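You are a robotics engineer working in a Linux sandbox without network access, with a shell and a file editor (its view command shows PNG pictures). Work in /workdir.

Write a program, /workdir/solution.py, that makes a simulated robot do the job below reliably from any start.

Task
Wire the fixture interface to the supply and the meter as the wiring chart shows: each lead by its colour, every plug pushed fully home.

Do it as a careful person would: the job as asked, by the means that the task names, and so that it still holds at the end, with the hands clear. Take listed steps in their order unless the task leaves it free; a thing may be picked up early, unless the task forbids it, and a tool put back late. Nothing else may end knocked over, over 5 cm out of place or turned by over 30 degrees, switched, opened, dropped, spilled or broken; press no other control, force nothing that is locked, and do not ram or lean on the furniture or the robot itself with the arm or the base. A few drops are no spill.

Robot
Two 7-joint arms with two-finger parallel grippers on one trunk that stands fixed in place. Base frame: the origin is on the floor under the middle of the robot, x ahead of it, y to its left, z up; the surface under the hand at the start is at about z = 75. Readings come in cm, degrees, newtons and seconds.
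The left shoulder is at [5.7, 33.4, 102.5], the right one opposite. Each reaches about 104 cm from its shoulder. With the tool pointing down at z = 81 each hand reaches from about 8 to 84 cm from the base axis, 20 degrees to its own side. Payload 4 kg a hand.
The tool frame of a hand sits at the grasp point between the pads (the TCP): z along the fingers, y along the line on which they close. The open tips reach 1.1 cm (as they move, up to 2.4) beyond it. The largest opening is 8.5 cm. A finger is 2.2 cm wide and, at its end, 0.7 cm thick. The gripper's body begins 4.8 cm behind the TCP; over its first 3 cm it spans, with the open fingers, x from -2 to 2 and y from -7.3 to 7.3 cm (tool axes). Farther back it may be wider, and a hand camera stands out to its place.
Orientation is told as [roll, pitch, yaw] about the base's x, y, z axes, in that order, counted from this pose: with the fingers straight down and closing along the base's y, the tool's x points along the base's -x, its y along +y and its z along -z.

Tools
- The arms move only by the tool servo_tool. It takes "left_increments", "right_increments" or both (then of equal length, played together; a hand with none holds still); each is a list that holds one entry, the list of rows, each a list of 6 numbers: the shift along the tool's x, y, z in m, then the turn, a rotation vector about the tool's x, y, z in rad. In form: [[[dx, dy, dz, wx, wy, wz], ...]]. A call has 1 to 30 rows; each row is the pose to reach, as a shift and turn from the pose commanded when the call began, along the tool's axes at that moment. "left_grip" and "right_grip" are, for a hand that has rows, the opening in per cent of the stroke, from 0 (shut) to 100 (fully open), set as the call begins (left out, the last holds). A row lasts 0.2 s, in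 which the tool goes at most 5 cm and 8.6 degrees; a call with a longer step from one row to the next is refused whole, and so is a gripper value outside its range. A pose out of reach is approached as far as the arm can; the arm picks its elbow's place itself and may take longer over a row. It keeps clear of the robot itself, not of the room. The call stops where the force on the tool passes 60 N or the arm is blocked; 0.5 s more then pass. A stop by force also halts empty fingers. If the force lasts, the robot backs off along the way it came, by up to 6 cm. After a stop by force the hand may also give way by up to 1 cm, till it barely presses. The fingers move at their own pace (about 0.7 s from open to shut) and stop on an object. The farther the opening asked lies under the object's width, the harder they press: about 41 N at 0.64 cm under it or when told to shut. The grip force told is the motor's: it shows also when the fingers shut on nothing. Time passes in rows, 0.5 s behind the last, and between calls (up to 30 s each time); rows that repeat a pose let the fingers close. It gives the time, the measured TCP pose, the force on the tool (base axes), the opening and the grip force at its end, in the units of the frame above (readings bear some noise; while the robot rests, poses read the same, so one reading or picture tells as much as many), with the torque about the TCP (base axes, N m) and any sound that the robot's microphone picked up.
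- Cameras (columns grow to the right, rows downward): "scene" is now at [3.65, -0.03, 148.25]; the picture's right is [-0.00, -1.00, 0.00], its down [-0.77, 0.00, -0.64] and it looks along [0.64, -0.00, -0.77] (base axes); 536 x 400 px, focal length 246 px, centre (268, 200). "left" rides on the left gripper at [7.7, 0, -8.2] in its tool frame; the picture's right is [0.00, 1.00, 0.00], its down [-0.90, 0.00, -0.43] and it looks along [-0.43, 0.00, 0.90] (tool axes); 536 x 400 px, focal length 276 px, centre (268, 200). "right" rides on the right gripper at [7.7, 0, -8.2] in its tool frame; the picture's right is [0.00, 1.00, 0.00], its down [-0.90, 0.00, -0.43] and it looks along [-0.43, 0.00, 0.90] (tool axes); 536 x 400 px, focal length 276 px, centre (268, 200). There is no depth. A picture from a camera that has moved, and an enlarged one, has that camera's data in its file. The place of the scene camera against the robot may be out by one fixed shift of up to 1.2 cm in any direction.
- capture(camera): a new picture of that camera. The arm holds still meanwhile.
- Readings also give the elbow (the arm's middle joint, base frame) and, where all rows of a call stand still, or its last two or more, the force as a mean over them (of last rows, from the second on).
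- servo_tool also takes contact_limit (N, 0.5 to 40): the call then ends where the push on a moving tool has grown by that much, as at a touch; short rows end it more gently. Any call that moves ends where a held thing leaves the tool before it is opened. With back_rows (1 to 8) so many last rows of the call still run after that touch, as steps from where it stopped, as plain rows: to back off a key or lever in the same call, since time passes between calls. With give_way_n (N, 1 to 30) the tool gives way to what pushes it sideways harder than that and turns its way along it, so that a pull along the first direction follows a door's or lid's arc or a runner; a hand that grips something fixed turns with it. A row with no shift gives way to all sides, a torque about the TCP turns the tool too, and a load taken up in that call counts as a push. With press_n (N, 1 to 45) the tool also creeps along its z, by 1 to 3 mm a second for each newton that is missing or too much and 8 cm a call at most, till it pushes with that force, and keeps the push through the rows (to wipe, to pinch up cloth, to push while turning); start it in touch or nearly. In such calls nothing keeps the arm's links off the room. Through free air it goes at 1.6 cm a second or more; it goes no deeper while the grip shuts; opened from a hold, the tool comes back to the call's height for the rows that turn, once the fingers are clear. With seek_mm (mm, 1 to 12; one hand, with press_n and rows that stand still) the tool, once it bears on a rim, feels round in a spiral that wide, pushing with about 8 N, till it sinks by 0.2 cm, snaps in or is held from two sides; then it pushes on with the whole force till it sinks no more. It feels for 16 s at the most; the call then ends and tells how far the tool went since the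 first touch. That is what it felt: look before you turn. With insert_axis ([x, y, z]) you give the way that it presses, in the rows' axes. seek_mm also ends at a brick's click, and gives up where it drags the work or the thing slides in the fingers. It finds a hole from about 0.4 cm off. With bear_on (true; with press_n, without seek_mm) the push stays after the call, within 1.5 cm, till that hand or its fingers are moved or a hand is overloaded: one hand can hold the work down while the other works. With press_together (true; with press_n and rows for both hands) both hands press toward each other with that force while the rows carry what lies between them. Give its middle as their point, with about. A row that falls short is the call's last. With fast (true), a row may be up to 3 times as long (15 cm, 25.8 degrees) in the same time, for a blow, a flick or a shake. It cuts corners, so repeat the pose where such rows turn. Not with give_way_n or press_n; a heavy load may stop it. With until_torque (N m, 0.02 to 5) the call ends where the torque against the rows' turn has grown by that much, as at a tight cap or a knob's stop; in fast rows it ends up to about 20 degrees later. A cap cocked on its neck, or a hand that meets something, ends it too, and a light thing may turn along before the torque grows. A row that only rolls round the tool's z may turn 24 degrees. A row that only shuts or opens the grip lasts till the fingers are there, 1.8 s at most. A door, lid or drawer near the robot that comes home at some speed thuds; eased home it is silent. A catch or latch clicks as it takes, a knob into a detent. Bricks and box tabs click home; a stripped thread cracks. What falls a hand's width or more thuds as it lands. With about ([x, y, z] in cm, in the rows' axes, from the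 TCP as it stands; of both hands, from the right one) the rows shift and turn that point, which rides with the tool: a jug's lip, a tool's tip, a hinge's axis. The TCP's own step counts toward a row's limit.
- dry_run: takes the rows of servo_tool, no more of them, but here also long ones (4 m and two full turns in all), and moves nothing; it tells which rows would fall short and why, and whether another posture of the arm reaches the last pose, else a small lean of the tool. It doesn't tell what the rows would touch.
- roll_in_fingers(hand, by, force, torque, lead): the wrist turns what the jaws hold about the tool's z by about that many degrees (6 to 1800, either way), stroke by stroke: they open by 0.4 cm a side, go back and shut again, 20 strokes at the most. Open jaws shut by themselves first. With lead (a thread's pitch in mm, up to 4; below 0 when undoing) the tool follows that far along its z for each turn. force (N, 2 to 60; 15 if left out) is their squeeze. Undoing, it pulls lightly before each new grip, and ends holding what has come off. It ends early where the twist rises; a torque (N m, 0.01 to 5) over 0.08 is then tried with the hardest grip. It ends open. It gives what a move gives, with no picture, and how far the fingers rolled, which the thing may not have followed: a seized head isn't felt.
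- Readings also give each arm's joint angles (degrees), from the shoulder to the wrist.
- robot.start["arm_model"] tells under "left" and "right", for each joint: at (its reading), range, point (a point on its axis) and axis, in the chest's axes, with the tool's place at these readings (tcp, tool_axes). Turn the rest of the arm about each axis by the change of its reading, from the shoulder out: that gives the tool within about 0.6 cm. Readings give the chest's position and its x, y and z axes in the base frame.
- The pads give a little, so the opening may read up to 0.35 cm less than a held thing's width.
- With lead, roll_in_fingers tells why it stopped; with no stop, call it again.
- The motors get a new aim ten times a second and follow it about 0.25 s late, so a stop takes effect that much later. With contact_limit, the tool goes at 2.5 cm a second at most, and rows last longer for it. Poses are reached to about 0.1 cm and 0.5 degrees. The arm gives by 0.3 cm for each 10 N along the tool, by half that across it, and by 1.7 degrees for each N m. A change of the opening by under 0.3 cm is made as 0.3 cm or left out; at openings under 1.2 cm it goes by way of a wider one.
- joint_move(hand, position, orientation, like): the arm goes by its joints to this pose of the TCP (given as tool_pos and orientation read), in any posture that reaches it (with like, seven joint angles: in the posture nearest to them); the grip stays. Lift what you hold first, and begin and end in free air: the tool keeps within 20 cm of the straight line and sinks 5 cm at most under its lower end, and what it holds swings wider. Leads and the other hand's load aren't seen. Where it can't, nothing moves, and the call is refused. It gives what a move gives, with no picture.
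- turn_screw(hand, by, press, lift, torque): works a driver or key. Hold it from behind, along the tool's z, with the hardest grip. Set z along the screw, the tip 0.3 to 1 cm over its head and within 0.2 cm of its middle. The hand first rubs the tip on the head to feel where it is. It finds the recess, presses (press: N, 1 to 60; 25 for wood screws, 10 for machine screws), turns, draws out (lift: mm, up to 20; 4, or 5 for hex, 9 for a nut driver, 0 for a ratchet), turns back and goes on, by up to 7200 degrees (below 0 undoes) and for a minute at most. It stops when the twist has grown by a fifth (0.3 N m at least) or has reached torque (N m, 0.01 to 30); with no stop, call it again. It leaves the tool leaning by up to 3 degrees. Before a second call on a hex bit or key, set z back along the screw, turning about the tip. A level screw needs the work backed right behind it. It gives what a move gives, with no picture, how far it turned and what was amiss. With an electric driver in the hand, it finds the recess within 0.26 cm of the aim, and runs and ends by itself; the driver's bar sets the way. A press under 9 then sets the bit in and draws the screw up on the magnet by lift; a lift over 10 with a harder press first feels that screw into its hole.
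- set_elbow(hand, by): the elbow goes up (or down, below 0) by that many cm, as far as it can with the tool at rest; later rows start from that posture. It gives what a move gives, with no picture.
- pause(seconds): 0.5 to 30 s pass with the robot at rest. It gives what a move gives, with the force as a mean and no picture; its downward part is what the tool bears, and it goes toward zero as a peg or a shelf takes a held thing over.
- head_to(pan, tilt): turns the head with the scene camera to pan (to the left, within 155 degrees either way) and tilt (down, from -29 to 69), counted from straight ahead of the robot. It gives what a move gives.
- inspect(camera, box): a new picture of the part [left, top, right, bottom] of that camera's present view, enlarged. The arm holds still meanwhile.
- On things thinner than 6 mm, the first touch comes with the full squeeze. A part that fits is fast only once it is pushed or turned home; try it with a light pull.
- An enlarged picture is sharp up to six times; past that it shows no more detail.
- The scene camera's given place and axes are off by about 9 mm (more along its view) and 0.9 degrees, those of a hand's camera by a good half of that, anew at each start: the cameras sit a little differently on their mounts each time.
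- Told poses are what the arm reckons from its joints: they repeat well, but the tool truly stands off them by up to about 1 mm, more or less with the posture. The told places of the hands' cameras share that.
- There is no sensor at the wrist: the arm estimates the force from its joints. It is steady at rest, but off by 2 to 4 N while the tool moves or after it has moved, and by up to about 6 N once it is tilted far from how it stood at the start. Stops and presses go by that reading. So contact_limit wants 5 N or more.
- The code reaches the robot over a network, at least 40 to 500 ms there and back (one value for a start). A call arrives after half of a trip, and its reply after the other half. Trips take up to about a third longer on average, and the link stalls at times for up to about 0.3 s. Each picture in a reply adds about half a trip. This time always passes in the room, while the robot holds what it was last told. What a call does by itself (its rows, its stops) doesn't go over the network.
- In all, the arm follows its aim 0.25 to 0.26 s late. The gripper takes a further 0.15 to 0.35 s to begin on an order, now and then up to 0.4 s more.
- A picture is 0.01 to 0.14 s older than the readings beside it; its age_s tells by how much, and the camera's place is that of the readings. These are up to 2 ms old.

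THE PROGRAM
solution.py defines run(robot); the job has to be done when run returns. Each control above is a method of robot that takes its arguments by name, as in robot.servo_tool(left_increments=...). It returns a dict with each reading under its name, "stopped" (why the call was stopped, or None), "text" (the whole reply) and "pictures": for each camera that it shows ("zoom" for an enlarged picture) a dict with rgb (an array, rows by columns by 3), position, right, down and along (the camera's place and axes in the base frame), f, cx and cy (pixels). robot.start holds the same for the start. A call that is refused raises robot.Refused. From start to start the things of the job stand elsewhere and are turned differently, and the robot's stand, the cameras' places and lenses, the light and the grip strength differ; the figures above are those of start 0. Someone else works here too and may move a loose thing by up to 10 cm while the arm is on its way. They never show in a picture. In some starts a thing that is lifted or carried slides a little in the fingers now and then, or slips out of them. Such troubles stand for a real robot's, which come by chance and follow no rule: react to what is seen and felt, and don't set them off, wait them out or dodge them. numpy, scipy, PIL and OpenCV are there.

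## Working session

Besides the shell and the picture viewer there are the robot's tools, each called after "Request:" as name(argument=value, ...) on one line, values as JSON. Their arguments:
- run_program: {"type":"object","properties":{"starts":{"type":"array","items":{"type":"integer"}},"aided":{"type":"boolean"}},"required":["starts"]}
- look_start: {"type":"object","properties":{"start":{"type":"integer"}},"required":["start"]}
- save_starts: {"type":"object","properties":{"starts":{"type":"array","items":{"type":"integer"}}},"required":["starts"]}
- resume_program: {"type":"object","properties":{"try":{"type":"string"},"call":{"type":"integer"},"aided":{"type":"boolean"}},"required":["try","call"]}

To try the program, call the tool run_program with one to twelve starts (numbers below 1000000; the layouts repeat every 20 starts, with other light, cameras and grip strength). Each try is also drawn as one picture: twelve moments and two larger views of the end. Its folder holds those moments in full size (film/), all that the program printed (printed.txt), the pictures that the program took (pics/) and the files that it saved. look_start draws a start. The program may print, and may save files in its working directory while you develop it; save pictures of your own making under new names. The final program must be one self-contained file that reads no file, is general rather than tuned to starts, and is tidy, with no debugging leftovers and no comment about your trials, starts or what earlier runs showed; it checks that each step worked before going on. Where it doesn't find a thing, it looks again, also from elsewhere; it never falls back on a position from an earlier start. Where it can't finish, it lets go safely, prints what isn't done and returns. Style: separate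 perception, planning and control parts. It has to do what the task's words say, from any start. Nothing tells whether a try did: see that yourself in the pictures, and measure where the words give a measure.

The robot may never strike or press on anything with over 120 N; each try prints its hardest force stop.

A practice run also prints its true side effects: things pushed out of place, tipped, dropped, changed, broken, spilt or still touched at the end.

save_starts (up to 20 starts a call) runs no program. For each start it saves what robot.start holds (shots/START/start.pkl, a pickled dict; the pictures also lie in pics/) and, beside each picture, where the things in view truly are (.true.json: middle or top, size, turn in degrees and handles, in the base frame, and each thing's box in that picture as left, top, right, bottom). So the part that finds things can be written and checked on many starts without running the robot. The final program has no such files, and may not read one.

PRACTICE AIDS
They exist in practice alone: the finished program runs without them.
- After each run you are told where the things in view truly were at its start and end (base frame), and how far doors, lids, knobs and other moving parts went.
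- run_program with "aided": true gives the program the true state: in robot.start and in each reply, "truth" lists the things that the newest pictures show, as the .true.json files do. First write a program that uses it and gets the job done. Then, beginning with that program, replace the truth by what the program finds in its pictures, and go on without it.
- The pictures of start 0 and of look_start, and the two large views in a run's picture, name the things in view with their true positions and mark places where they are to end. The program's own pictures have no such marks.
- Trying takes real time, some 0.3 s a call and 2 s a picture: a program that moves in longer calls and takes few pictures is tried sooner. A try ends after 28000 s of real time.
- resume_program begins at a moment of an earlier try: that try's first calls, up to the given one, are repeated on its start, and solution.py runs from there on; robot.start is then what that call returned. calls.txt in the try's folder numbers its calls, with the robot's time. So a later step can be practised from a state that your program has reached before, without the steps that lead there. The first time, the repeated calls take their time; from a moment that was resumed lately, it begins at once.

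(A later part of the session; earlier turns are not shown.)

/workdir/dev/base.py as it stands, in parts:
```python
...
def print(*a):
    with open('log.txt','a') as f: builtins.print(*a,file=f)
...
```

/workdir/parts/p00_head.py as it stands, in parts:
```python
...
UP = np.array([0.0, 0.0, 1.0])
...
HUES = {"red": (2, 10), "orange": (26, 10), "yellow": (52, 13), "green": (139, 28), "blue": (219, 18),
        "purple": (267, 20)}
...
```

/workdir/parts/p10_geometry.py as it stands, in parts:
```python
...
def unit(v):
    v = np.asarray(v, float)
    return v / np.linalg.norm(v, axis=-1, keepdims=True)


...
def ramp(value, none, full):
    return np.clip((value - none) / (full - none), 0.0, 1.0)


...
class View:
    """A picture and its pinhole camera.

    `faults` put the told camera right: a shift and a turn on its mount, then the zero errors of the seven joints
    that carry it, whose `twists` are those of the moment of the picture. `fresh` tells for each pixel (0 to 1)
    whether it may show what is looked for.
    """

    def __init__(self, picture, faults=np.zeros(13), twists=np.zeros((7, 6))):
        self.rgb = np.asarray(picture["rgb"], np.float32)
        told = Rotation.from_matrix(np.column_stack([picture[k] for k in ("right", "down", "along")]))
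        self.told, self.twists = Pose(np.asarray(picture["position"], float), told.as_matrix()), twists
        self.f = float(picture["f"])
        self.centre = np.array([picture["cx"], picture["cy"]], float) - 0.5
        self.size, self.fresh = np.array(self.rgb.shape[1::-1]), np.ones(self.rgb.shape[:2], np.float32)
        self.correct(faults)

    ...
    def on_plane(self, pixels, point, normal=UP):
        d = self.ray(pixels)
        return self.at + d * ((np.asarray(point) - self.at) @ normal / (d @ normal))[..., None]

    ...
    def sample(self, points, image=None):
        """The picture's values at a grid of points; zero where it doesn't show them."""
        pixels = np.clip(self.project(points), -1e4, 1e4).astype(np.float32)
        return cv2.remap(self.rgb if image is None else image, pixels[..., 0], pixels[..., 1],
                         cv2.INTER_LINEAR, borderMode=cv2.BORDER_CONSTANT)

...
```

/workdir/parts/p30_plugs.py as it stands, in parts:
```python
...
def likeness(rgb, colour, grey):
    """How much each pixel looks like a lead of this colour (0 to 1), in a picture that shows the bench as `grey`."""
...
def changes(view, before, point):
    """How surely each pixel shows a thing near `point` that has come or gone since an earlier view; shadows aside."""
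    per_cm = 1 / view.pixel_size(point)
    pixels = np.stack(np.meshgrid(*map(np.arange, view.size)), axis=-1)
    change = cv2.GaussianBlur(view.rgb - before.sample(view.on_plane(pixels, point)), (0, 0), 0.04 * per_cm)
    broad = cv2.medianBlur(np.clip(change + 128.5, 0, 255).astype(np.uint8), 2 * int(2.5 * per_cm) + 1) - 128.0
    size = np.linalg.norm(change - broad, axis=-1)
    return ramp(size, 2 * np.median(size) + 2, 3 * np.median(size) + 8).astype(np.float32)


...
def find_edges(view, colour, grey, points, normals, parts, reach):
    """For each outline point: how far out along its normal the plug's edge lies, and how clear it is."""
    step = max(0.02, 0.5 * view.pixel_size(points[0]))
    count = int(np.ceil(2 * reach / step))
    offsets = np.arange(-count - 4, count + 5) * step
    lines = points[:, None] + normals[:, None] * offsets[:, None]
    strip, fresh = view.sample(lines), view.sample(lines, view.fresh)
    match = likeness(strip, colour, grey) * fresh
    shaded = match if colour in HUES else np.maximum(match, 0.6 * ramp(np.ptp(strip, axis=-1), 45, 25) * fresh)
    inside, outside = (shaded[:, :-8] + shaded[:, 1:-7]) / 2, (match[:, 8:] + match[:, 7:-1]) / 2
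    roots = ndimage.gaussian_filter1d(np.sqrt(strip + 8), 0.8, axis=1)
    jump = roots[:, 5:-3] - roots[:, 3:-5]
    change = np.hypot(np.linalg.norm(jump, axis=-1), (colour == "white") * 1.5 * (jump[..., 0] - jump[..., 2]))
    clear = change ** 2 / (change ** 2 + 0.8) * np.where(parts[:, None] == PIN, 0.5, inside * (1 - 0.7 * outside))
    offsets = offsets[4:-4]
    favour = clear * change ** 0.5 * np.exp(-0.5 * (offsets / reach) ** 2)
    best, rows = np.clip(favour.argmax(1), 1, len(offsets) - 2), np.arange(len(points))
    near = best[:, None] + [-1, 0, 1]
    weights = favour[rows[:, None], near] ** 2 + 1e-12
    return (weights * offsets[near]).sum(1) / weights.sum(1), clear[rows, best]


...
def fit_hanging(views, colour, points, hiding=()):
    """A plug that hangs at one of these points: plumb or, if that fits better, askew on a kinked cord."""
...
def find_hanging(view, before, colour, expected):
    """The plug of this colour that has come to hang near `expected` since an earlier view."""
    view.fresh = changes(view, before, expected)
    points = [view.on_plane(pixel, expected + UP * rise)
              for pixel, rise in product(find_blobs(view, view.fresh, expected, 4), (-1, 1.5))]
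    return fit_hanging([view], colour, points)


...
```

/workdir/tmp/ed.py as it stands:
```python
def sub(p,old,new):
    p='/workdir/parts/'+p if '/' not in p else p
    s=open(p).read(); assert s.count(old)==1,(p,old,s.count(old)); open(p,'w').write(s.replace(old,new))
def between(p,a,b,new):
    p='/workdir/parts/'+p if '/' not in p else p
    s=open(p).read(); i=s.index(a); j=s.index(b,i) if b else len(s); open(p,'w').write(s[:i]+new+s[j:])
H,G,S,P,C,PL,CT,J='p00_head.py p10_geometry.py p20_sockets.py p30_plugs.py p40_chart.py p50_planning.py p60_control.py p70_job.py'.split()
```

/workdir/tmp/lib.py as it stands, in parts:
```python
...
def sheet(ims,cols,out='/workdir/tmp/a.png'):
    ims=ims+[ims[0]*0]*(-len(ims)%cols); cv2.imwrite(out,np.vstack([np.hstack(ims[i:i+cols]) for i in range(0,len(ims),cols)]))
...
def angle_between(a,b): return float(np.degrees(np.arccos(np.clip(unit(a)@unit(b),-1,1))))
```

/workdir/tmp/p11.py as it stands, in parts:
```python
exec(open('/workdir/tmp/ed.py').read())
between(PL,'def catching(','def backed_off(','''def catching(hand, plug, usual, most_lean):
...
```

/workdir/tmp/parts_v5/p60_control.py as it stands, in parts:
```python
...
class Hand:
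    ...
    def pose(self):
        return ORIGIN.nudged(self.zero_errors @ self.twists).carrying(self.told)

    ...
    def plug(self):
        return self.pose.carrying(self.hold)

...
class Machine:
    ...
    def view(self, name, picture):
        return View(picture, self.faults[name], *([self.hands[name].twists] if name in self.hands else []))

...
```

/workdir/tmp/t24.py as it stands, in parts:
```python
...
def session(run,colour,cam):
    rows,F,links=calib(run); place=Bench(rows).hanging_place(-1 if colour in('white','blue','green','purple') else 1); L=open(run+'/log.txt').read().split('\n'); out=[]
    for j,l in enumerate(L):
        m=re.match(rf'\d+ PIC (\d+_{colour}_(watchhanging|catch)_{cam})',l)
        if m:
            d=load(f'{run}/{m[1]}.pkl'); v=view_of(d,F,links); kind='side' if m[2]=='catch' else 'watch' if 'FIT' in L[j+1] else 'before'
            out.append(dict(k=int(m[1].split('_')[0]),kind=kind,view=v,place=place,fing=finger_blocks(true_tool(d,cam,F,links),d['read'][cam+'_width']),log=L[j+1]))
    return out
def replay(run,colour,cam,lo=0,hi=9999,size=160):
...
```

View /workdir/tmp/a.png

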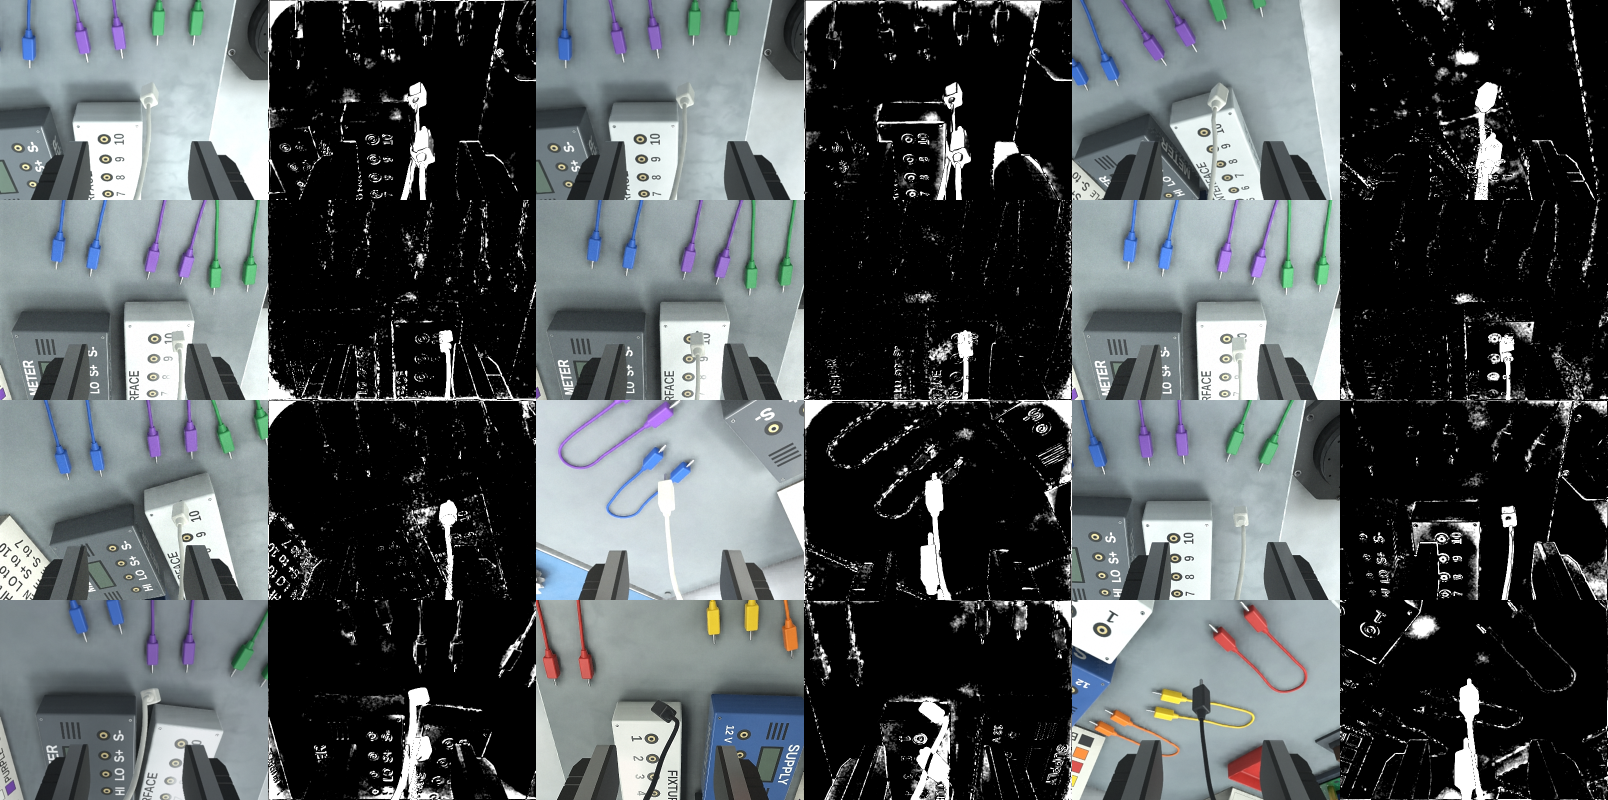

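```bash
cd /workdir; python - <<'E'
exec(open('/workdir/tmp/ed.py').read())
sub(G,"""`fresh` tells for each pixel (0 to 1)
    whether it may show what is looked for.
""","""`changed` may tell for each pixel (0 to 1)
    whether it differs from an earlier picture.
""")
sub(G,"""        self.size, self.fresh = np.array(self.rgb.shape[1::-1]), np.ones(self.rgb.shape[:2], np.float32)
""","""        self.size, self.changed = np.array(self.rgb.shape[1::-1]), None
""")
sub(P,"""    pixels = np.stack(np.meshgrid(*map(np.arange, view.size)), axis=-1)
    change = cv2.GaussianBlur(view.rgb - before.sample(view.on_plane(pixels, point)), (0, 0), 0.04 * per_cm)
""","""    earlier = before.sample(view.on_plane(np.stack(np.meshgrid(*map(np.arange, view.size)), axis=-1), point))
    gain = np.median((view.rgb + 1) / (earlier + 1), axis=(0, 1))
    change = cv2.GaussianBlur(view.rgb - np.minimum(earlier * gain, 255), (0, 0), 0.04 * per_cm)
""")
between(P,"    strip, fresh = view.sample(lines)","    roots = ","""    strip = view.sample(lines)
    match = likeness(strip, colour, grey)
    shaded = match if colour in HUES else np.maximum(match, 0.6 * ramp(np.ptp(strip, axis=-1), 45, 25))
    if view.changed is not None:
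        shaded = ramp(shaded, 0, 0.6) * view.sample(lines, view.changed)
        match = 1.25 * ramp(shaded, 0, 0.6) * view.sample(lines + 0.15 * normals[:, None], view.changed)
    inside, outside = (shaded[:, :-8] + shaded[:, 1:-7]) / 2, (match[:, 8:] + match[:, 7:-1]) / 2
""")
sub(P,"view.fresh = changes","view.changed = changes"); sub(P,"view, view.fresh, expected","view, view.changed, expected")
E
cat >> tmp/t24.py <<'E'
def table(runs):
  for run in runs:
    for c in('black','white'):
        for cam in('left','right'):
            o=''
            for it in session(run,c,cam):
                v=it['view']
                if it['kind']=='before': before=v; o+=' |'; continue
                if it['kind']=='watch': s=find_hanging(v,before,c,it['place']); above,plug=v,s.pose
                else: s=fit_hanging([above,v],c,plug.at+np.outer(np.linspace(-2.4,2.4,7),unit(plug.at-above.at)),it['fing']); o+=' S'
                o+=' %.0f/%.0f'%(100*s.quality,angle_between(s.pose.axes[:,2],-UP)) if s.pose else ' -'
            print(run[-2:],c,cam,o)
E
python - <<'E'
exec(open('/workdir/tmp/t24.py').read())
table(sorted(glob.glob('runs/043_*')))
ims=replay('runs/043_start46','white','right')+replay('runs/043_start57','white','right')[::2]+replay('runs/043_start57','white','right')[-8:]+replay('runs/043_start39','white','right')[3:6]
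sheet(ims,10)
E
```

```text
39 black left  | 95/31 95/31 95/31 S 85/31 | 77/33 77/33 76/34 S 81/28
39 black right  | 97/1 98/2 97/3 S 94/4
39 white left  | 98/2 99/2 98/2 S 91/2
39 white right  | 77/19 86/36 91/37 93/35 93/36 S 80/35 | 90/15 92/15 92/16 S 77/16
46 black left  | 98/26 99/26 99/26 S 94/26 | 89/20 89/20 92/20 S 91/20
46 black right  | 100/0 100/0 100/0 S 91/3
46 white left  | 99/3 99/2 99/3 S 89/3
46 white right  | 68/9 68/8 65/9 71/8 67/7 69/9 67/7 68/7 68/7 66/9 65/7 67/9 69/9 S 48/4 | 98/13 97/14 99/13 S 78/12
55 black left  | 94/25 96/25 97/26 S 91/25 | 97/25 97/25 96/25 S 91/26
55 black right  | 96/2 97/4 97/1 97/0 96/0 S 94/3
55 white left  | 92/3 93/3 92/1 S 58/1
55 white right  | 93/31 92/31 92/32 S 89/31 | 99/31 99/31 98/31 S 92/30
57 black left  | 91/29 91/28 93/29 S 93/29 | 92/26 88/25 89/25 S 92/25
57 black right  | 95/0 96/0 96/2 S 96/3
57 white left  | 99/3 98/3 98/3 S 91/2
57 white right  | 87/29 94/20 67/28 82/35 80/33 84/29 | 88/33 83/29 79/8 74/5 79/29 82/29 74/9 86/29 81/29 82/29 71/8 82/31 84/29 71/5 79/8 78/9 | 67/35 84/30 66/26 60/26 | 62/25 89/35 87/41 S 62/3 | 79/11 85/11 72/10 80/11 S 89/13
```

View /workdir/tmp/a.png

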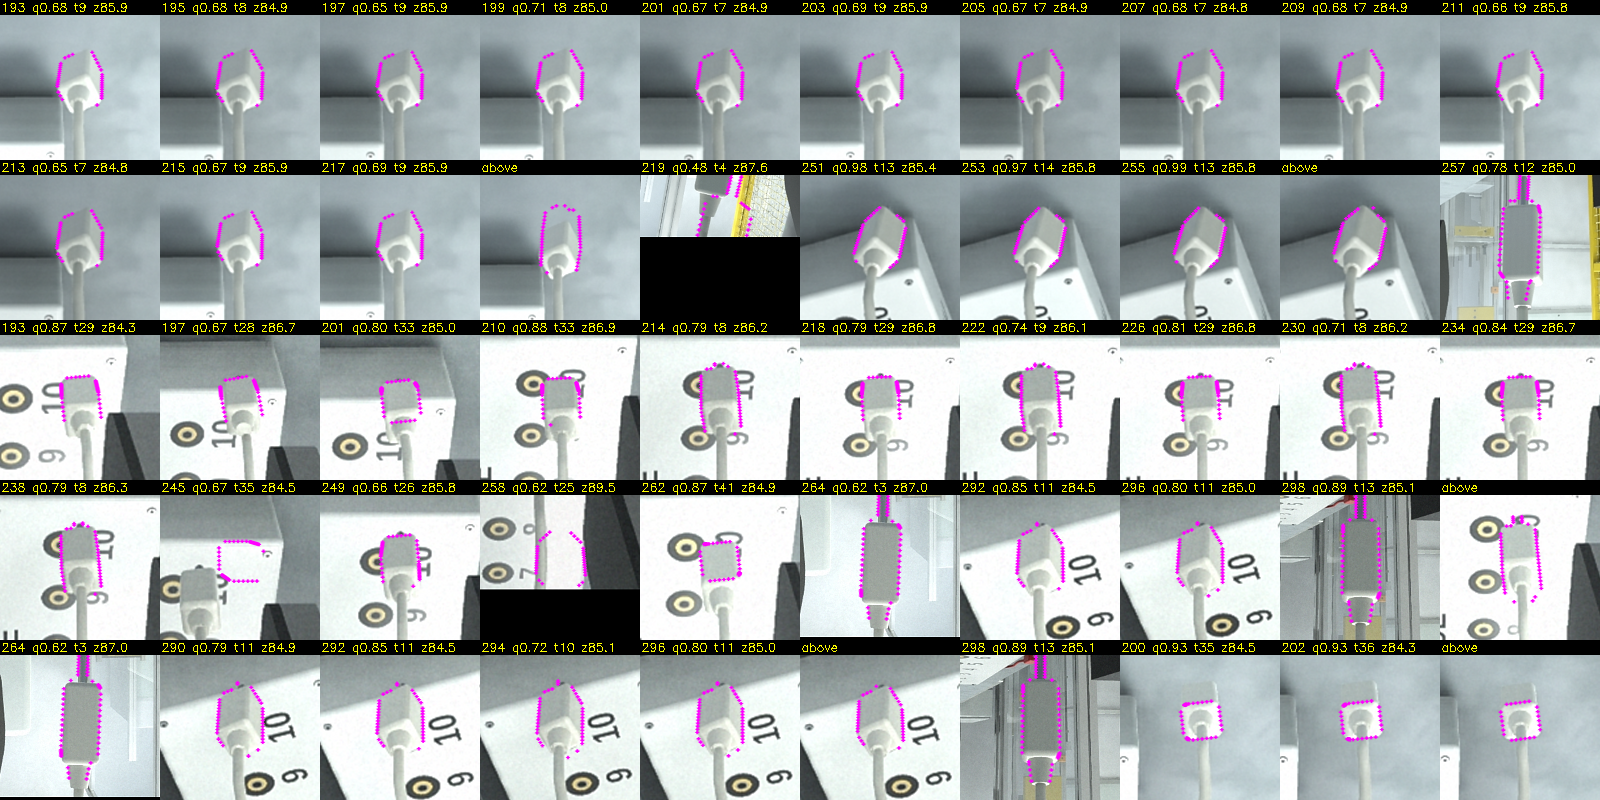

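```bash
cd /workdir && wc -l parts/* && cat parts/p00_head.py parts/p10_geometry.py
```

```text
   73 parts/p00_head.py
  162 parts/p10_geometry.py
  172 parts/p20_sockets.py
  288 parts/p30_plugs.py
   65 parts/p40_chart.py
  176 parts/p50_planning.py
  266 parts/p60_control.py
  506 parts/p70_job.py
 1708 total
"""Wires the fixture interface to the supply and the meter as the wiring chart shows."""

from contextlib import suppress
from copy import copy
from dataclasses import dataclass
from itertools import permutations, product

import cv2
import numpy as np
from scipy import ndimage
from scipy.optimize import least_squares, linear_sum_assignment
from scipy.spatial.distance import cdist
from scipy.spatial.transform import Rotation
from scipy.special import erf

UP = np.array([0.0, 0.0, 1.0])

# Sockets and boxes (all lengths in cm)
SOCKET_COUNTS = {"interface": 10, "supply": 4, "meter": 4}
INSTRUMENT_SIDES = {"supply": 1, "meter": -1}
SOCKET_PITCH = 3.4
HOLE_RADIUS, BRASS_RADIUS, COLLAR_RADIUS = 0.21, 0.47, 0.83
BOX_HEIGHT = 4.8
BENCH_GUESS = 75.0
CHART_BEHIND, CHART_LEAN, DOT_RADIUS = 9.0, 15.0, 0.6

# How far a camera may sit off on its mount (cm, rad), and a joint off its zero (rad)
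FAULT_SPREAD = np.r_[np.full(3, 0.6), np.full(3, 0.012), np.full(7, 0.0015)]
RING_NOISE = 0.025

# Plugs and leads
BODY_LENGTH, BODY_WIDTH, BODY_ROUNDING = 2.75, 1.3, 0.2
PIN_LENGTH, BOOT_LENGTH = 1.4, 0.85
HANGING_LENGTH, CORD_BEND = 27.7, 2.0
PIN_RADIUS, BOOT_RADII = 0.17, (0.43, 0.3)
TIP = np.array([0.0, 0.0, BODY_LENGTH / 2 + PIN_LENGTH])
HUES = {"red": (2, 10), "orange": (26, 10), "yellow": (52, 13), "green": (139, 28), "blue": (219, 18),
        "purple": (267, 20)}
COLOURS = (*HUES, "black", "white")

# How far a guess of a plug's pose may be off: shifts (cm) and turns (degrees) in the plug's axes
LYING_SPREAD = np.array([0.05, 2.0, 2.0, 30.0, 2.0, 2.0])
PROPPED_SPREAD = np.array([0.6, 2.0, 2.0, 30.0, 15.0, 15.0])
SEATED_SPREAD = np.array([0.06, 0.06, 1.0, 2.0, 2.0, 10.0])
HANGING_SPREAD = np.array([3.0, 3.0, 1.5, 6.0, 6.0, 30.0])
HELD_SPREAD = np.array([1.0, 0.08, 1.0, 1.0, 10.0, 4.0])
EDGE_NOISE, VIEW_DISAGREEMENT = 0.05, 0.04
SURE = 0.55

# How far a plug may be seen to stand out (cm) and still be home, or still have its pin in the hole
HOME, IN_HOLE = 0.32, 1.05

# The robot
PLAIN_POSTURE = (-15.0, 12.0, -15.0, 85.0, 2.0, 85.0)
UPPER_ARM, FOREARM, WRIST_TO_TOOL = 42.1, 31.4, 31.0
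SHOULDER_TO_WRIST, LAST_JOINT_END = UPPER_ARM + FOREARM, 175.0
STROKE, PAD_HALF_WIDTH, PAD_TIP = 8.5, 1.1, 2.4
USUAL_SLANT, USUAL_HOLD = 38.0, np.array([-0.05, 0.0, 2.1])
PICK_OPENING, CATCH_OPENING, RELEASE_OPENING = 2.6, 3.9, 2.3
PUSH, ARM_STIFFNESS = 24.0, 25.0
ROCKING = [(0, 0)] * 2 + [(0, -2), (0, -4), (2, -2.5), (2.5, 0), (2, 2.5), (0, 4), (-2, 2.5), (-2.5, 0), (-2, -2.5),
                          (0, -6), (0, 0), (0, 6), (0, 0)]
ROW_CM, ROW_DEGREES, ROWS_PER_CALL = 4.2, 7.5, 30


class Setback(Exception):
    """A step didn't work; the job may still be taken up again from what the senses tell."""


class Snagged(Exception):
    """A hand is caught in a cord; to move on would drag the boxes about."""


# ============================================================================
# Geometry
# ============================================================================

def unit(v):
    v = np.asarray(v, float)
    return v / np.linalg.norm(v, axis=-1, keepdims=True)


def level(azimuth):
    """The level unit vector with this azimuth (degrees from the base's x)."""
    a = np.radians(azimuth)
    return np.array([np.cos(a), np.sin(a), 0.0])


def azimuth_of(v):
    return float(np.degrees(np.arctan2(v[1], v[0])))


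def wrap(degrees):
    return (degrees + 180.0) % 360.0 - 180.0


def ramp(value, none, full):
    return np.clip((value - none) / (full - none), 0.0, 1.0)


def axes_from(z, x):
    """Axes (as columns) with this z, and their x as near to the given one as may be."""
    z = unit(z)
    x = unit(np.asarray(x, float) - z * (z @ x))
    return np.column_stack([x, np.cross(z, x), z])


@dataclass
class Pose:
    at: np.ndarray
    axes: np.ndarray

    def shifted(self, shift):
        return Pose(self.at + shift, self.axes)

    def to_base(self, points):
        return self.at + np.asarray(points, float) @ self.axes.T

    def to_tool(self, points):
        return (np.asarray(points, float) - self.at) @ self.axes

    def carrying(self, other):
        """The pose in the base frame of something that has the pose `other` in this frame."""
        return Pose(self.to_base(other.at), self.axes @ other.axes)

    def seeing(self, other):
        """The pose in this frame of something that has the pose `other` in the base frame."""
        return Pose(self.to_tool(other.at), self.axes.T @ other.axes)

    def nudged(self, change):
        """Shifted by three numbers (cm) and turned by three more (rad), all in its own axes."""
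        return self.carrying(Pose(np.asarray(change[:3], float), Rotation.from_rotvec(change[3:]).as_matrix()))

    def gap(self, other):
        """Distance (cm) and angle (degrees) to another pose."""
        return (float(np.linalg.norm(other.at - self.at)),
                float(np.degrees(Rotation.from_matrix(self.axes.T @ other.axes).magnitude())))


def stance(at, azimuth, lean=0.0, roll=0.0):
    """A tool pose with the camera toward `azimuth`, the hand leaning that way by `lean`, rolled about that line."""
    return Pose(np.asarray(at, float),
                Rotation.from_euler("ZXY", [azimuth, roll, lean], degrees=True).as_matrix() * [1, -1, -1])


def stance_angles(pose):
    """Azimuth, lean and roll of a tool pose."""
    return Rotation.from_matrix(pose.axes * [1, -1, -1]).as_euler("ZXY", degrees=True)[[0, 2, 1]]


def plane_grid(centre, half, step, first=(1, 0, 0), second=(0, 1, 0)):
    """Points of a rectangle, `step` apart, as an array of rows and columns."""
    a, b = (np.arange(-round(h / step), round(h / step) + 1) * step for h in half)
    return (np.asarray(centre, float) + a[:, None, None] * np.asarray(first, float)
            + b[None, :, None] * np.asarray(second, float))


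ORIGIN = Pose(np.zeros(3), np.eye(3))


class Linkage:
    """The joints of an arm."""

    def __init__(self, start, name):
        model = start["arm_model"][name]
        chest = Pose(np.array(start["chest position"], float), np.array(start["chest axes"], float).T)
        self.angles, self.points = np.array(model["at"], float), chest.to_base(model["point"])
        self.axes = unit(np.array(model["axis"], float) @ chest.axes.T)
        self.tool = chest.carrying(Pose(np.array(model["tcp"], float), np.array(model["tool_axes"], float).T))

    def links(self, angles):
        """How each link, from the chest to the hand, is carried away from where the model has it."""
        links = [ORIGIN]
        for point, axis, change in zip(self.points, self.axes, np.radians(angles - self.angles)):
            turn = Rotation.from_rotvec(axis * change).as_matrix()
            links.append(links[-1].carrying(Pose(point - turn @ point, turn)))
        return links

    def tool_at(self, angles):
        return self.links(angles)[-1].carrying(self.tool)

    def twists(self, angles):
        """For each joint, the shift and turn (as for Pose.nudged at the origin) that a radian of it gives the hand."""
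        return np.array([np.r_[np.cross(link.to_base(point), link.axes @ axis), link.axes @ axis]
                         for link, point, axis in zip(self.links(angles), self.points, self.axes)])


class View:
    """A picture and its pinhole camera.

    `faults` put the told camera right: a shift and a turn on its mount, then the zero errors of the seven joints
    that carry it, whose `twists` are those of the moment of the picture. `changed` may tell for each pixel (0 to 1)
    whether it differs from an earlier picture.
    """

    def __init__(self, picture, faults=np.zeros(13), twists=np.zeros((7, 6))):
        self.rgb = np.asarray(picture["rgb"], np.float32)
        told = Rotation.from_matrix(np.column_stack([picture[k] for k in ("right", "down", "along")]))
        self.told, self.twists = Pose(np.asarray(picture["position"], float), told.as_matrix()), twists
        self.f = float(picture["f"])
        self.centre = np.array([picture["cx"], picture["cy"]], float) - 0.5
        self.size, self.changed = np.array(self.rgb.shape[1::-1]), None
        self.correct(faults)

    def correct(self, faults):
        pose = ORIGIN.nudged(faults[6:] @ self.twists).carrying(self.told).nudged(faults[:6])
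        self.at, self.axes = pose.at, pose.axes
        return self

    def project(self, points):
        d = (np.asarray(points, float) - self.at) @ self.axes
        return self.centre + self.f * d[..., :2] / np.maximum(d[..., 2:], 1e-3)

    def ray(self, pixels):
        flat = (np.asarray(pixels, float) - self.centre) / self.f
        return unit(np.concatenate([flat, np.ones(flat.shape[:-1] + (1,))], -1) @ self.axes.T)

    def on_plane(self, pixels, point, normal=UP):
        d = self.ray(pixels)
        return self.at + d * ((np.asarray(point) - self.at) @ normal / (d @ normal))[..., None]

    def shows(self, points):
        pixels = self.project(points)
        return np.all((pixels >= 0) & (pixels <= self.size - 1), axis=-1)

    def sample(self, points, image=None):
        """The picture's values at a grid of points; zero where it doesn't show them."""
        pixels = np.clip(self.project(points), -1e4, 1e4).astype(np.float32)
        return cv2.remap(self.rgb if image is None else image, pixels[..., 0], pixels[..., 1],
                         cv2.INTER_LINEAR, borderMode=cv2.BORDER_CONSTANT)

    def pixel_size(self, point):
        return float(np.linalg.norm(np.asarray(point) - self.at)) / self.f
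```

```bash
cd /workdir && cat parts/p30_plugs.py
```

```text
# ============================================================================
# Perception: plugs. A plug's frame sits in the middle of its body, z along the pin.
# ============================================================================

def likeness(rgb, colour, grey):
    """How much each pixel looks like a lead of this colour (0 to 1), in a picture that shows the bench as `grey`."""
    hue, saturation, value = np.moveaxis(cv2.cvtColor(rgb.astype(np.float32) / 255, cv2.COLOR_RGB2HSV), -1, 0)
    light = grey.max() / 255
    if colour == "black":
        return ramp(value / light, 0.72, 0.5) * ramp(saturation * value, 0.17, 0.1)
    if colour == "white":
        lit = ramp(value, min(1.02 * light, 0.8), min(1.2 * light, 0.92))
        warmth = rgb[..., 0] / (rgb[..., 2] + 0.1) * grey[2] / grey[0]
        shaded = ramp(warmth, 1.04, 1.09) * ramp(value / light, 0.65, 0.85)
        return np.maximum(lit, shaded) * ramp(saturation, 0.26, 0.17)
    middle, spread = HUES[colour]
    return ramp(np.abs(wrap(hue - middle)), 1.4 * spread, 0.8 * spread) * ramp(saturation, 0.2, 0.36) \
        * ramp(value, 0.06, 0.12)


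def bench_grey(view):
    """The colour of the bench, or of what else is plain and grey in a picture."""
    pixels = view.rgb[::4, ::4].reshape(-1, 3)
    plain = pixels[(pixels.max(1) > 84) & (pixels.min(1) > 0.75 * pixels.max(1))]
    return np.median(plain, axis=0) if plain.size else np.full(3, 140.0)


def changes(view, before, point):
    """How surely each pixel shows a thing near `point` that has come or gone since an earlier view; shadows aside."""
    per_cm = 1 / view.pixel_size(point)
    earlier = before.sample(view.on_plane(np.stack(np.meshgrid(*map(np.arange, view.size)), axis=-1), point))
    gain = np.median((view.rgb + 1) / (earlier + 1), axis=(0, 1))
    change = cv2.GaussianBlur(view.rgb - np.minimum(earlier * gain, 255), (0, 0), 0.04 * per_cm)
    broad = cv2.medianBlur(np.clip(change + 128.5, 0, 255).astype(np.uint8), 2 * int(2.5 * per_cm) + 1) - 128.0
    size = np.linalg.norm(change - broad, axis=-1)
    return ramp(size, 2 * np.median(size) + 2, 3 * np.median(size) + 8).astype(np.float32)


def find_blobs(view, match, point, most):
    """Pixels of the patches in a picture of matches that are about as large as a plug at `point`."""
    scale = min(1.0, 8 * view.pixel_size(point))
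    match = cv2.resize(match, None, fx=scale, fy=scale, interpolation=cv2.INTER_AREA)
    per_cm = scale / view.pixel_size(point)
    score = cv2.GaussianBlur(match, (0, 0), 0.5 * per_cm) - cv2.GaussianBlur(match, (0, 0), 2.0 * per_cm)
    peaks = np.argwhere((score == ndimage.maximum_filter(score, int(2 * per_cm))) & (score > 0.3))
    return (peaks[np.argsort(-score[tuple(peaks.T)])[:most], ::-1] + 0.5) / scale - 0.5


@dataclass
class Block:
    pose: Pose
    half: np.ndarray

    def hides(self, eye, points, beyond=False):
        """Which lines of sight to the points cross the block on their way (with `beyond`: anywhere)."""
        start = self.pose.to_tool(eye)
        way = self.pose.to_tool(points) - start
        way = np.where(np.abs(way) < 1e-9, 1e-9, way)
        one, other = (-self.half - start) / way, (self.half - start) / way
        enters, leaves = np.minimum(one, other).max(-1), np.maximum(one, other).min(-1)
        return (enters < leaves) & (beyond | (enters < 1))

    def distance(self, points):
        return np.linalg.norm(np.maximum(np.abs(self.pose.to_tool(points)) - self.half, 0), axis=-1)


def block(pose, middle, half):
    return Block(pose.nudged([*middle, 0, 0, 0]), np.asarray(half, float))


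def finger_blocks(tool, width):
    """The two finger tips of a hand, with a small margin."""
    return [block(tool, [0, side * (width / 2 + 0.45), -0.5], [PAD_HALF_WIDTH + 0.1, 0.42, PAD_TIP + 0.6])
            for side in (1, -1)]


def outline_samples():
    """Balls whose rims can lie on a plug's outline: centre, the line they sit on, their side, radius, part."""
    inner = np.array([BODY_WIDTH, BODY_WIDTH, BODY_LENGTH]) / 2 - BODY_ROUNDING
    x, y, z = axes = np.eye(3)
    samples = []
    for along, first, second in ((0, 1, 2), (1, 2, 0), (2, 0, 1)):
        for a, b, share in product((1, -1), (1, -1), np.linspace(-0.9, 0.9, 12 if along == 2 else 6)):
            sides = a * axes[first], b * axes[second]
            samples.append(((sides[0] + sides[1] + share * axes[along]) * inner, axes[along], sides,
                            BODY_ROUNDING, BODY))
    for side in (x, -x):
        for share in np.linspace(0.2, 0.85, 4):
            samples.append((-z * (BODY_LENGTH / 2 + share * BOOT_LENGTH), z, (side, side),
                            np.interp(share, [0, 1], BOOT_RADII), BOOT))
        for share in np.linspace(0.2, 0.85, 9):
            samples.append((z * (BODY_LENGTH / 2 + share * PIN_LENGTH), z, (side, side), PIN_RADIUS, PIN))
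    return [np.array(column) for column in zip(*samples)]


BODY, BOOT, PIN = range(3)
OUTLINE = outline_samples()


def outline(plug, view, hiding):
    """Points of a plug's outline as the view would show it, their outward normals and their parts."""
    centres, lines, sides, radii, parts = OUTLINE
    normals = unit(np.cross(lines, centres - plug.to_tool(view.at)))
    facing = np.einsum("kij,kj->ki", sides, normals)
    outward = np.where(facing[:, 0] >= 0, 1.0, -1.0)
    normals = (normals * outward[:, None]) @ plug.axes.T
    points = plug.to_base(centres) + normals * radii[:, None]
    body = block(plug, [0, 0, 0], np.array([BODY_WIDTH, BODY_WIDTH, BODY_LENGTH]) / 2)
    ends = [block(plug, [0, 0, TIP[2] / 2], [0.26, 0.26, TIP[2] / 2]), block(plug, [0, 0, -2], [0.4, 0.4, 1])]
    merged = np.where(parts == BODY, np.any([end.hides(view.at, points, True) for end in ends], axis=0),
                      body.hides(view.at, points, True))
    seen = (facing[:, 1] * outward >= 0) & ~merged & view.shows(points)
    for obstacle in hiding:
        seen &= ~obstacle.hides(view.at, points)
    return points[seen], normals[seen], parts[seen]


def find_edges(view, colour, grey, points, normals, parts, reach):
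    """For each outline point: how far out along its normal the plug's edge lies, and how clear it is."""
    step = max(0.02, 0.5 * view.pixel_size(points[0]))
    count = int(np.ceil(2 * reach / step))
    offsets = np.arange(-count - 4, count + 5) * step
    lines = points[:, None] + normals[:, None] * offsets[:, None]
    strip = view.sample(lines)
    match = likeness(strip, colour, grey)
    shaded = match if colour in HUES else np.maximum(match, 0.6 * ramp(np.ptp(strip, axis=-1), 45, 25))
    if view.changed is not None:
        shaded = ramp(shaded, 0, 0.6) * view.sample(lines, view.changed)
        match = 1.25 * ramp(shaded, 0, 0.6) * view.sample(lines + 0.15 * normals[:, None], view.changed)
    inside, outside = (shaded[:, :-8] + shaded[:, 1:-7]) / 2, (match[:, 8:] + match[:, 7:-1]) / 2
    roots = ndimage.gaussian_filter1d(np.sqrt(strip + 8), 0.8, axis=1)
    jump = roots[:, 5:-3] - roots[:, 3:-5]
    change = np.hypot(np.linalg.norm(jump, axis=-1), (colour == "white") * 1.5 * (jump[..., 0] - jump[..., 2]))
    clear = change ** 2 / (change ** 2 + 0.8) * np.where(parts[:, None] == PIN, 0.5, inside * (1 - 0.7 * outside))
    offsets = offsets[4:-4]
    favour = clear * change ** 0.5 * np.exp(-0.5 * (offsets / reach) ** 2)
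    best, rows = np.clip(favour.argmax(1), 1, len(offsets) - 2), np.arange(len(points))
    near = best[:, None] + [-1, 0, 1]
    weights = favour[rows[:, None], near] ** 2 + 1e-12
    return (weights * offsets[near]).sum(1) / weights.sum(1), clear[rows, best]


@dataclass
class Sighting:
    """A plug's pose, and the share of its outline that the pictures bear out."""
    pose: Pose
    quality: float


def fit_plug(views, colour, guess, spread, hiding=(), start=None, reaches=(0.4, 0.3, 0.2, 0.15, 0.1, 0.07)):
    """Fits a plug's outline to the views. `spread` tells how far (cm, degrees; plug's axes) the guess may be off."""
    spread = np.r_[spread[:3], np.radians(spread[3:]), np.full(3 * len(views), VIEW_DISAGREEMENT)]
    greys = [bench_grey(view) for view in views]
    state = np.r_[np.zeros(6) if start is None else start, np.zeros(3 * len(views))]
    quality = 0.0
    for reach in reaches:
        plug = guess.nudged(state[:6])
        slopes, misses, clears = [], [], []
        for k, view in enumerate(views):
            points, normals, parts = outline(plug.shifted(state[6 + 3 * k:9 + 3 * k]), view, hiding)
            if len(points):
                miss, clear = find_edges(view, colour, greys[k], points, normals, parts, reach)
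                slope = np.zeros((len(points), len(state)))
                slope[:, :3], slope[:, 3:6] = normals @ guess.axes, np.cross(points - plug.at, normals) @ plug.axes
                slope[:, 6 + 3 * k:9 + 3 * k] = normals
                slopes.append(slope), misses.append(miss), clears.append(clear)
        if not slopes:
            return Sighting(plug, 0.0)
        slope, miss, clear = np.vstack(slopes), np.concatenate(misses), np.concatenate(clears)
        step = np.zeros(len(state))
        for tolerance in (reach, reach / 2, reach / 3):
            weights = clear / (1 + ((miss - slope @ step) / tolerance) ** 2) / EDGE_NOISE ** 2
            step = np.linalg.solve(slope.T @ (slope * weights[:, None]) + np.diag(spread ** -2),
                                   slope.T @ (weights * miss) - state / spread ** 2)
        state = state + step
        tolerance = max(0.045, max(view.pixel_size(plug.at) for view in views))
        quality = float(np.mean(ramp(clear, 0.05, 0.3) * np.exp(-0.5 * ((miss - slope @ step) / tolerance) ** 2)))
    plug = guess.nudged(state[:6])
    shown = max(view.shows(plug.to_base(OUTLINE[0])).mean() for view in views)
    return Sighting(plug, quality * float(ramp(shown, 0.5, 0.9)))


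def best_of(sightings):
    return max(sightings, key=lambda sighting: sighting.quality, default=Sighting(None, 0.0))


def stands_out(view, colour, plug):
    """How far a lying plug is borne out by its surroundings: filled with its colour, set off, and on a cord."""
    along, across = plug.axes[:, 2], plug.axes[:, 1]
    body = plane_grid(plug.at, (1.0, 0.3), 0.1, along, across)
    beside = np.vstack([plane_grid(plug.at + across * side * 1.6, (1.6, 0.2), 0.2, along, across) for side in (1, -1)])
    fan = np.array([level(azimuth_of(-along) + turn) for turn in range(-50, 51, 2)])
    cord = plug.to_base([0, 0, -BODY_LENGTH / 2 - BOOT_LENGTH]) + np.linspace(0.4, 1.4, 4)[:, None, None] * fan
    if not view.shows(beside).all():
        return 0.0
    body, beside, cord = (likeness(view.sample(points), colour, bench_grey(view)) for points in (body, beside, cord))
    return float(ramp(body.mean(), 0.2, 0.6) * ramp(beside.mean(), 0.5, 0.2) * ramp(cord.max(1).mean(), 0.0, 0.4))


def find_lying(view, colour, height):
    """The plugs of this colour that lie on a level surface in the view, the clearest first."""
    found, match = [], likeness(view.rgb, colour, bench_grey(view))
    for pixel in find_blobs(view, match, view.on_plane(view.size / 2, UP * height), 14):
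        point = view.on_plane(pixel, UP * (height + BODY_WIDTH / 2))
        fits = [fit_plug([view], colour, Pose(point, axes_from(level(azimuth), UP)), LYING_SPREAD)
                for azimuth in range(0, 360, 30)]
        found.append(best_of(Sighting(fit.pose, fit.quality * stands_out(view, colour, fit.pose)) for fit in fits))
    return sorted(found, key=lambda sighting: -sighting.quality)


def find_resting(view, colour, plug, height, hiding):
    """A lying plug seen from near by: flat as expected or, if that fits better, turned round or propped up."""
    def fit(rise, turns, spread):
        at = view.on_plane(view.project(plug.at), UP * (height + BODY_WIDTH / 2 + rise))
        guess = Pose(at, axes_from(plug.axes[:, 2] * [1, 1, 0], UP)).nudged(np.r_[0, 0, 0, np.radians(turns)])
        return fit_plug([view], colour, guess, spread, hiding)

    flat = best_of(fit(0, [turn, 0, 0], LYING_SPREAD) for turn in (0, 180))
    if flat.quality > 0.85:
        return flat
    propped = best_of(fit(rise, [0, pitch, roll], PROPPED_SPREAD)
                      for rise, pitch, roll in product((0.3, 0.9), (-15, 0, 15), (-20, 0, 20)))
    return propped if propped.quality > flat.quality + 0.1 else flat


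def fit_hanging(views, colour, points, hiding=()):
    """A plug that hangs at one of these points: plumb or, if that fits better, askew on a kinked cord."""
    def fit(point, aside, azimuth):
        return fit_plug(views, colour, Pose(point, axes_from(aside - UP, level(azimuth))), HANGING_SPREAD, hiding)

    plumb = best_of(fit(point, 0, azimuth) for point, azimuth in product(points, (0, 30, 60)))
    if plumb.quality > 0.85:
        return plumb
    askew = best_of(fit(point, 0.6 * level(toward), toward + turn)
                    for point, toward, turn in product(points, range(0, 360, 45), (0, 45)))
    return askew if askew.quality > plumb.quality + 0.1 else plumb


def find_hanging(view, before, colour, expected):
    """The plug of this colour that has come to hang near `expected` since an earlier view."""
    view.changed = changes(view, before, expected)
    points = [view.on_plane(pixel, expected + UP * rise)
              for pixel, rise in product(find_blobs(view, view.changed, expected, 4), (-1, 1.5))]
    return fit_hanging([view], colour, points)


def find_held(views, colour, tool, width, hold):
    """The plug in a hand's fingers, which may have slid and turned since it lay at `hold`."""
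    roll = np.arccos(np.clip((width + 0.03 - 2 * BODY_ROUNDING) / (BODY_WIDTH - 2 * BODY_ROUNDING) / 2 ** 0.5, 0, 1))
    roll = np.pi / 4 - roll if width > BODY_WIDTH + 0.1 else 0.0
    flat = tool.carrying(Pose(hold.at * [1, 0, 1], axes_from(hold.axes[:, 2] * [1, 0, 1], [1, 0, 0])))
    fingers = finger_blocks(tool, width)
    rough = best_of(fit_plug(views, colour, flat.nudged([0, 0, 0, 0, 0, sign * roll]), HELD_SPREAD, fingers,
                             np.r_[across, 0, along, 0, np.radians(turn), 0])
                    for sign, across, along, turn in
                    product((1, -1) if roll else (0,), (-0.5, 0, 0.5), (-0.5, 0, 0.5), (-10, 0, 10)))
    return best_of(fit_plug(views, colour, rough.pose, HELD_SPREAD, fingers,
                            np.r_[across, 0, 0, 0, np.radians(turn), 0], (0.1, 0.1, 0.07))
                   for across, turn in product(np.linspace(-0.3, 0.3, 7), (-4, 0, 4)))


def find_seated(view, colour, socket, heading, hiding=()):
    """The plug that stands in a socket, or on it."""
    home = Pose(socket + UP * BODY_LENGTH / 2, axes_from(-UP, level(heading)))
    return best_of(fit_plug([view], colour, home.nudged([0, 0, 0, 0, 0, np.radians(roll)]), SEATED_SPREAD, hiding,
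                            np.r_[0, 0, -proud, 0, 0, 0]) for proud, roll in product((0, 0.6, 1.3), (0, 30, 60)))


def protrusion(plug, socket):
    """How far a plug stands out of its socket, more than one that is home."""
    return float(plug.at[2] - socket[2] - BODY_LENGTH / 2)


def shows_home(view, colour, socket, heading):
    """Whether a view shows a plug of this colour home in a socket, and nothing of the socket's brass."""
    rings, seen = find_rings(view, socket, (2, 2)), find_seated(view, colour, socket, heading)
    return not np.any(cdist(rings[rings[:, 3] > 0.85, :3], [socket]) < 0.5) and seen.quality > SURE - 0.1 \
        and protrusion(seen.pose, socket) < HOME + 0.1


def crowding(view, colour, plug):
    """The share of the room for the fingers, beside a lying plug, that other leads take up."""
    room = plane_grid(plug.at - plug.axes[:, 2] * 0.6 - UP * 0.3, (2.0, 2.3), 0.1, plug.axes[:, 2], plug.axes[:, 1])
    rgb, grey = view.sample(room), bench_grey(view)
    return float(np.mean(np.max([likeness(rgb, other, grey) for other in COLOURS
                                 if other not in (colour, "black")], axis=0) > 0.7))
```

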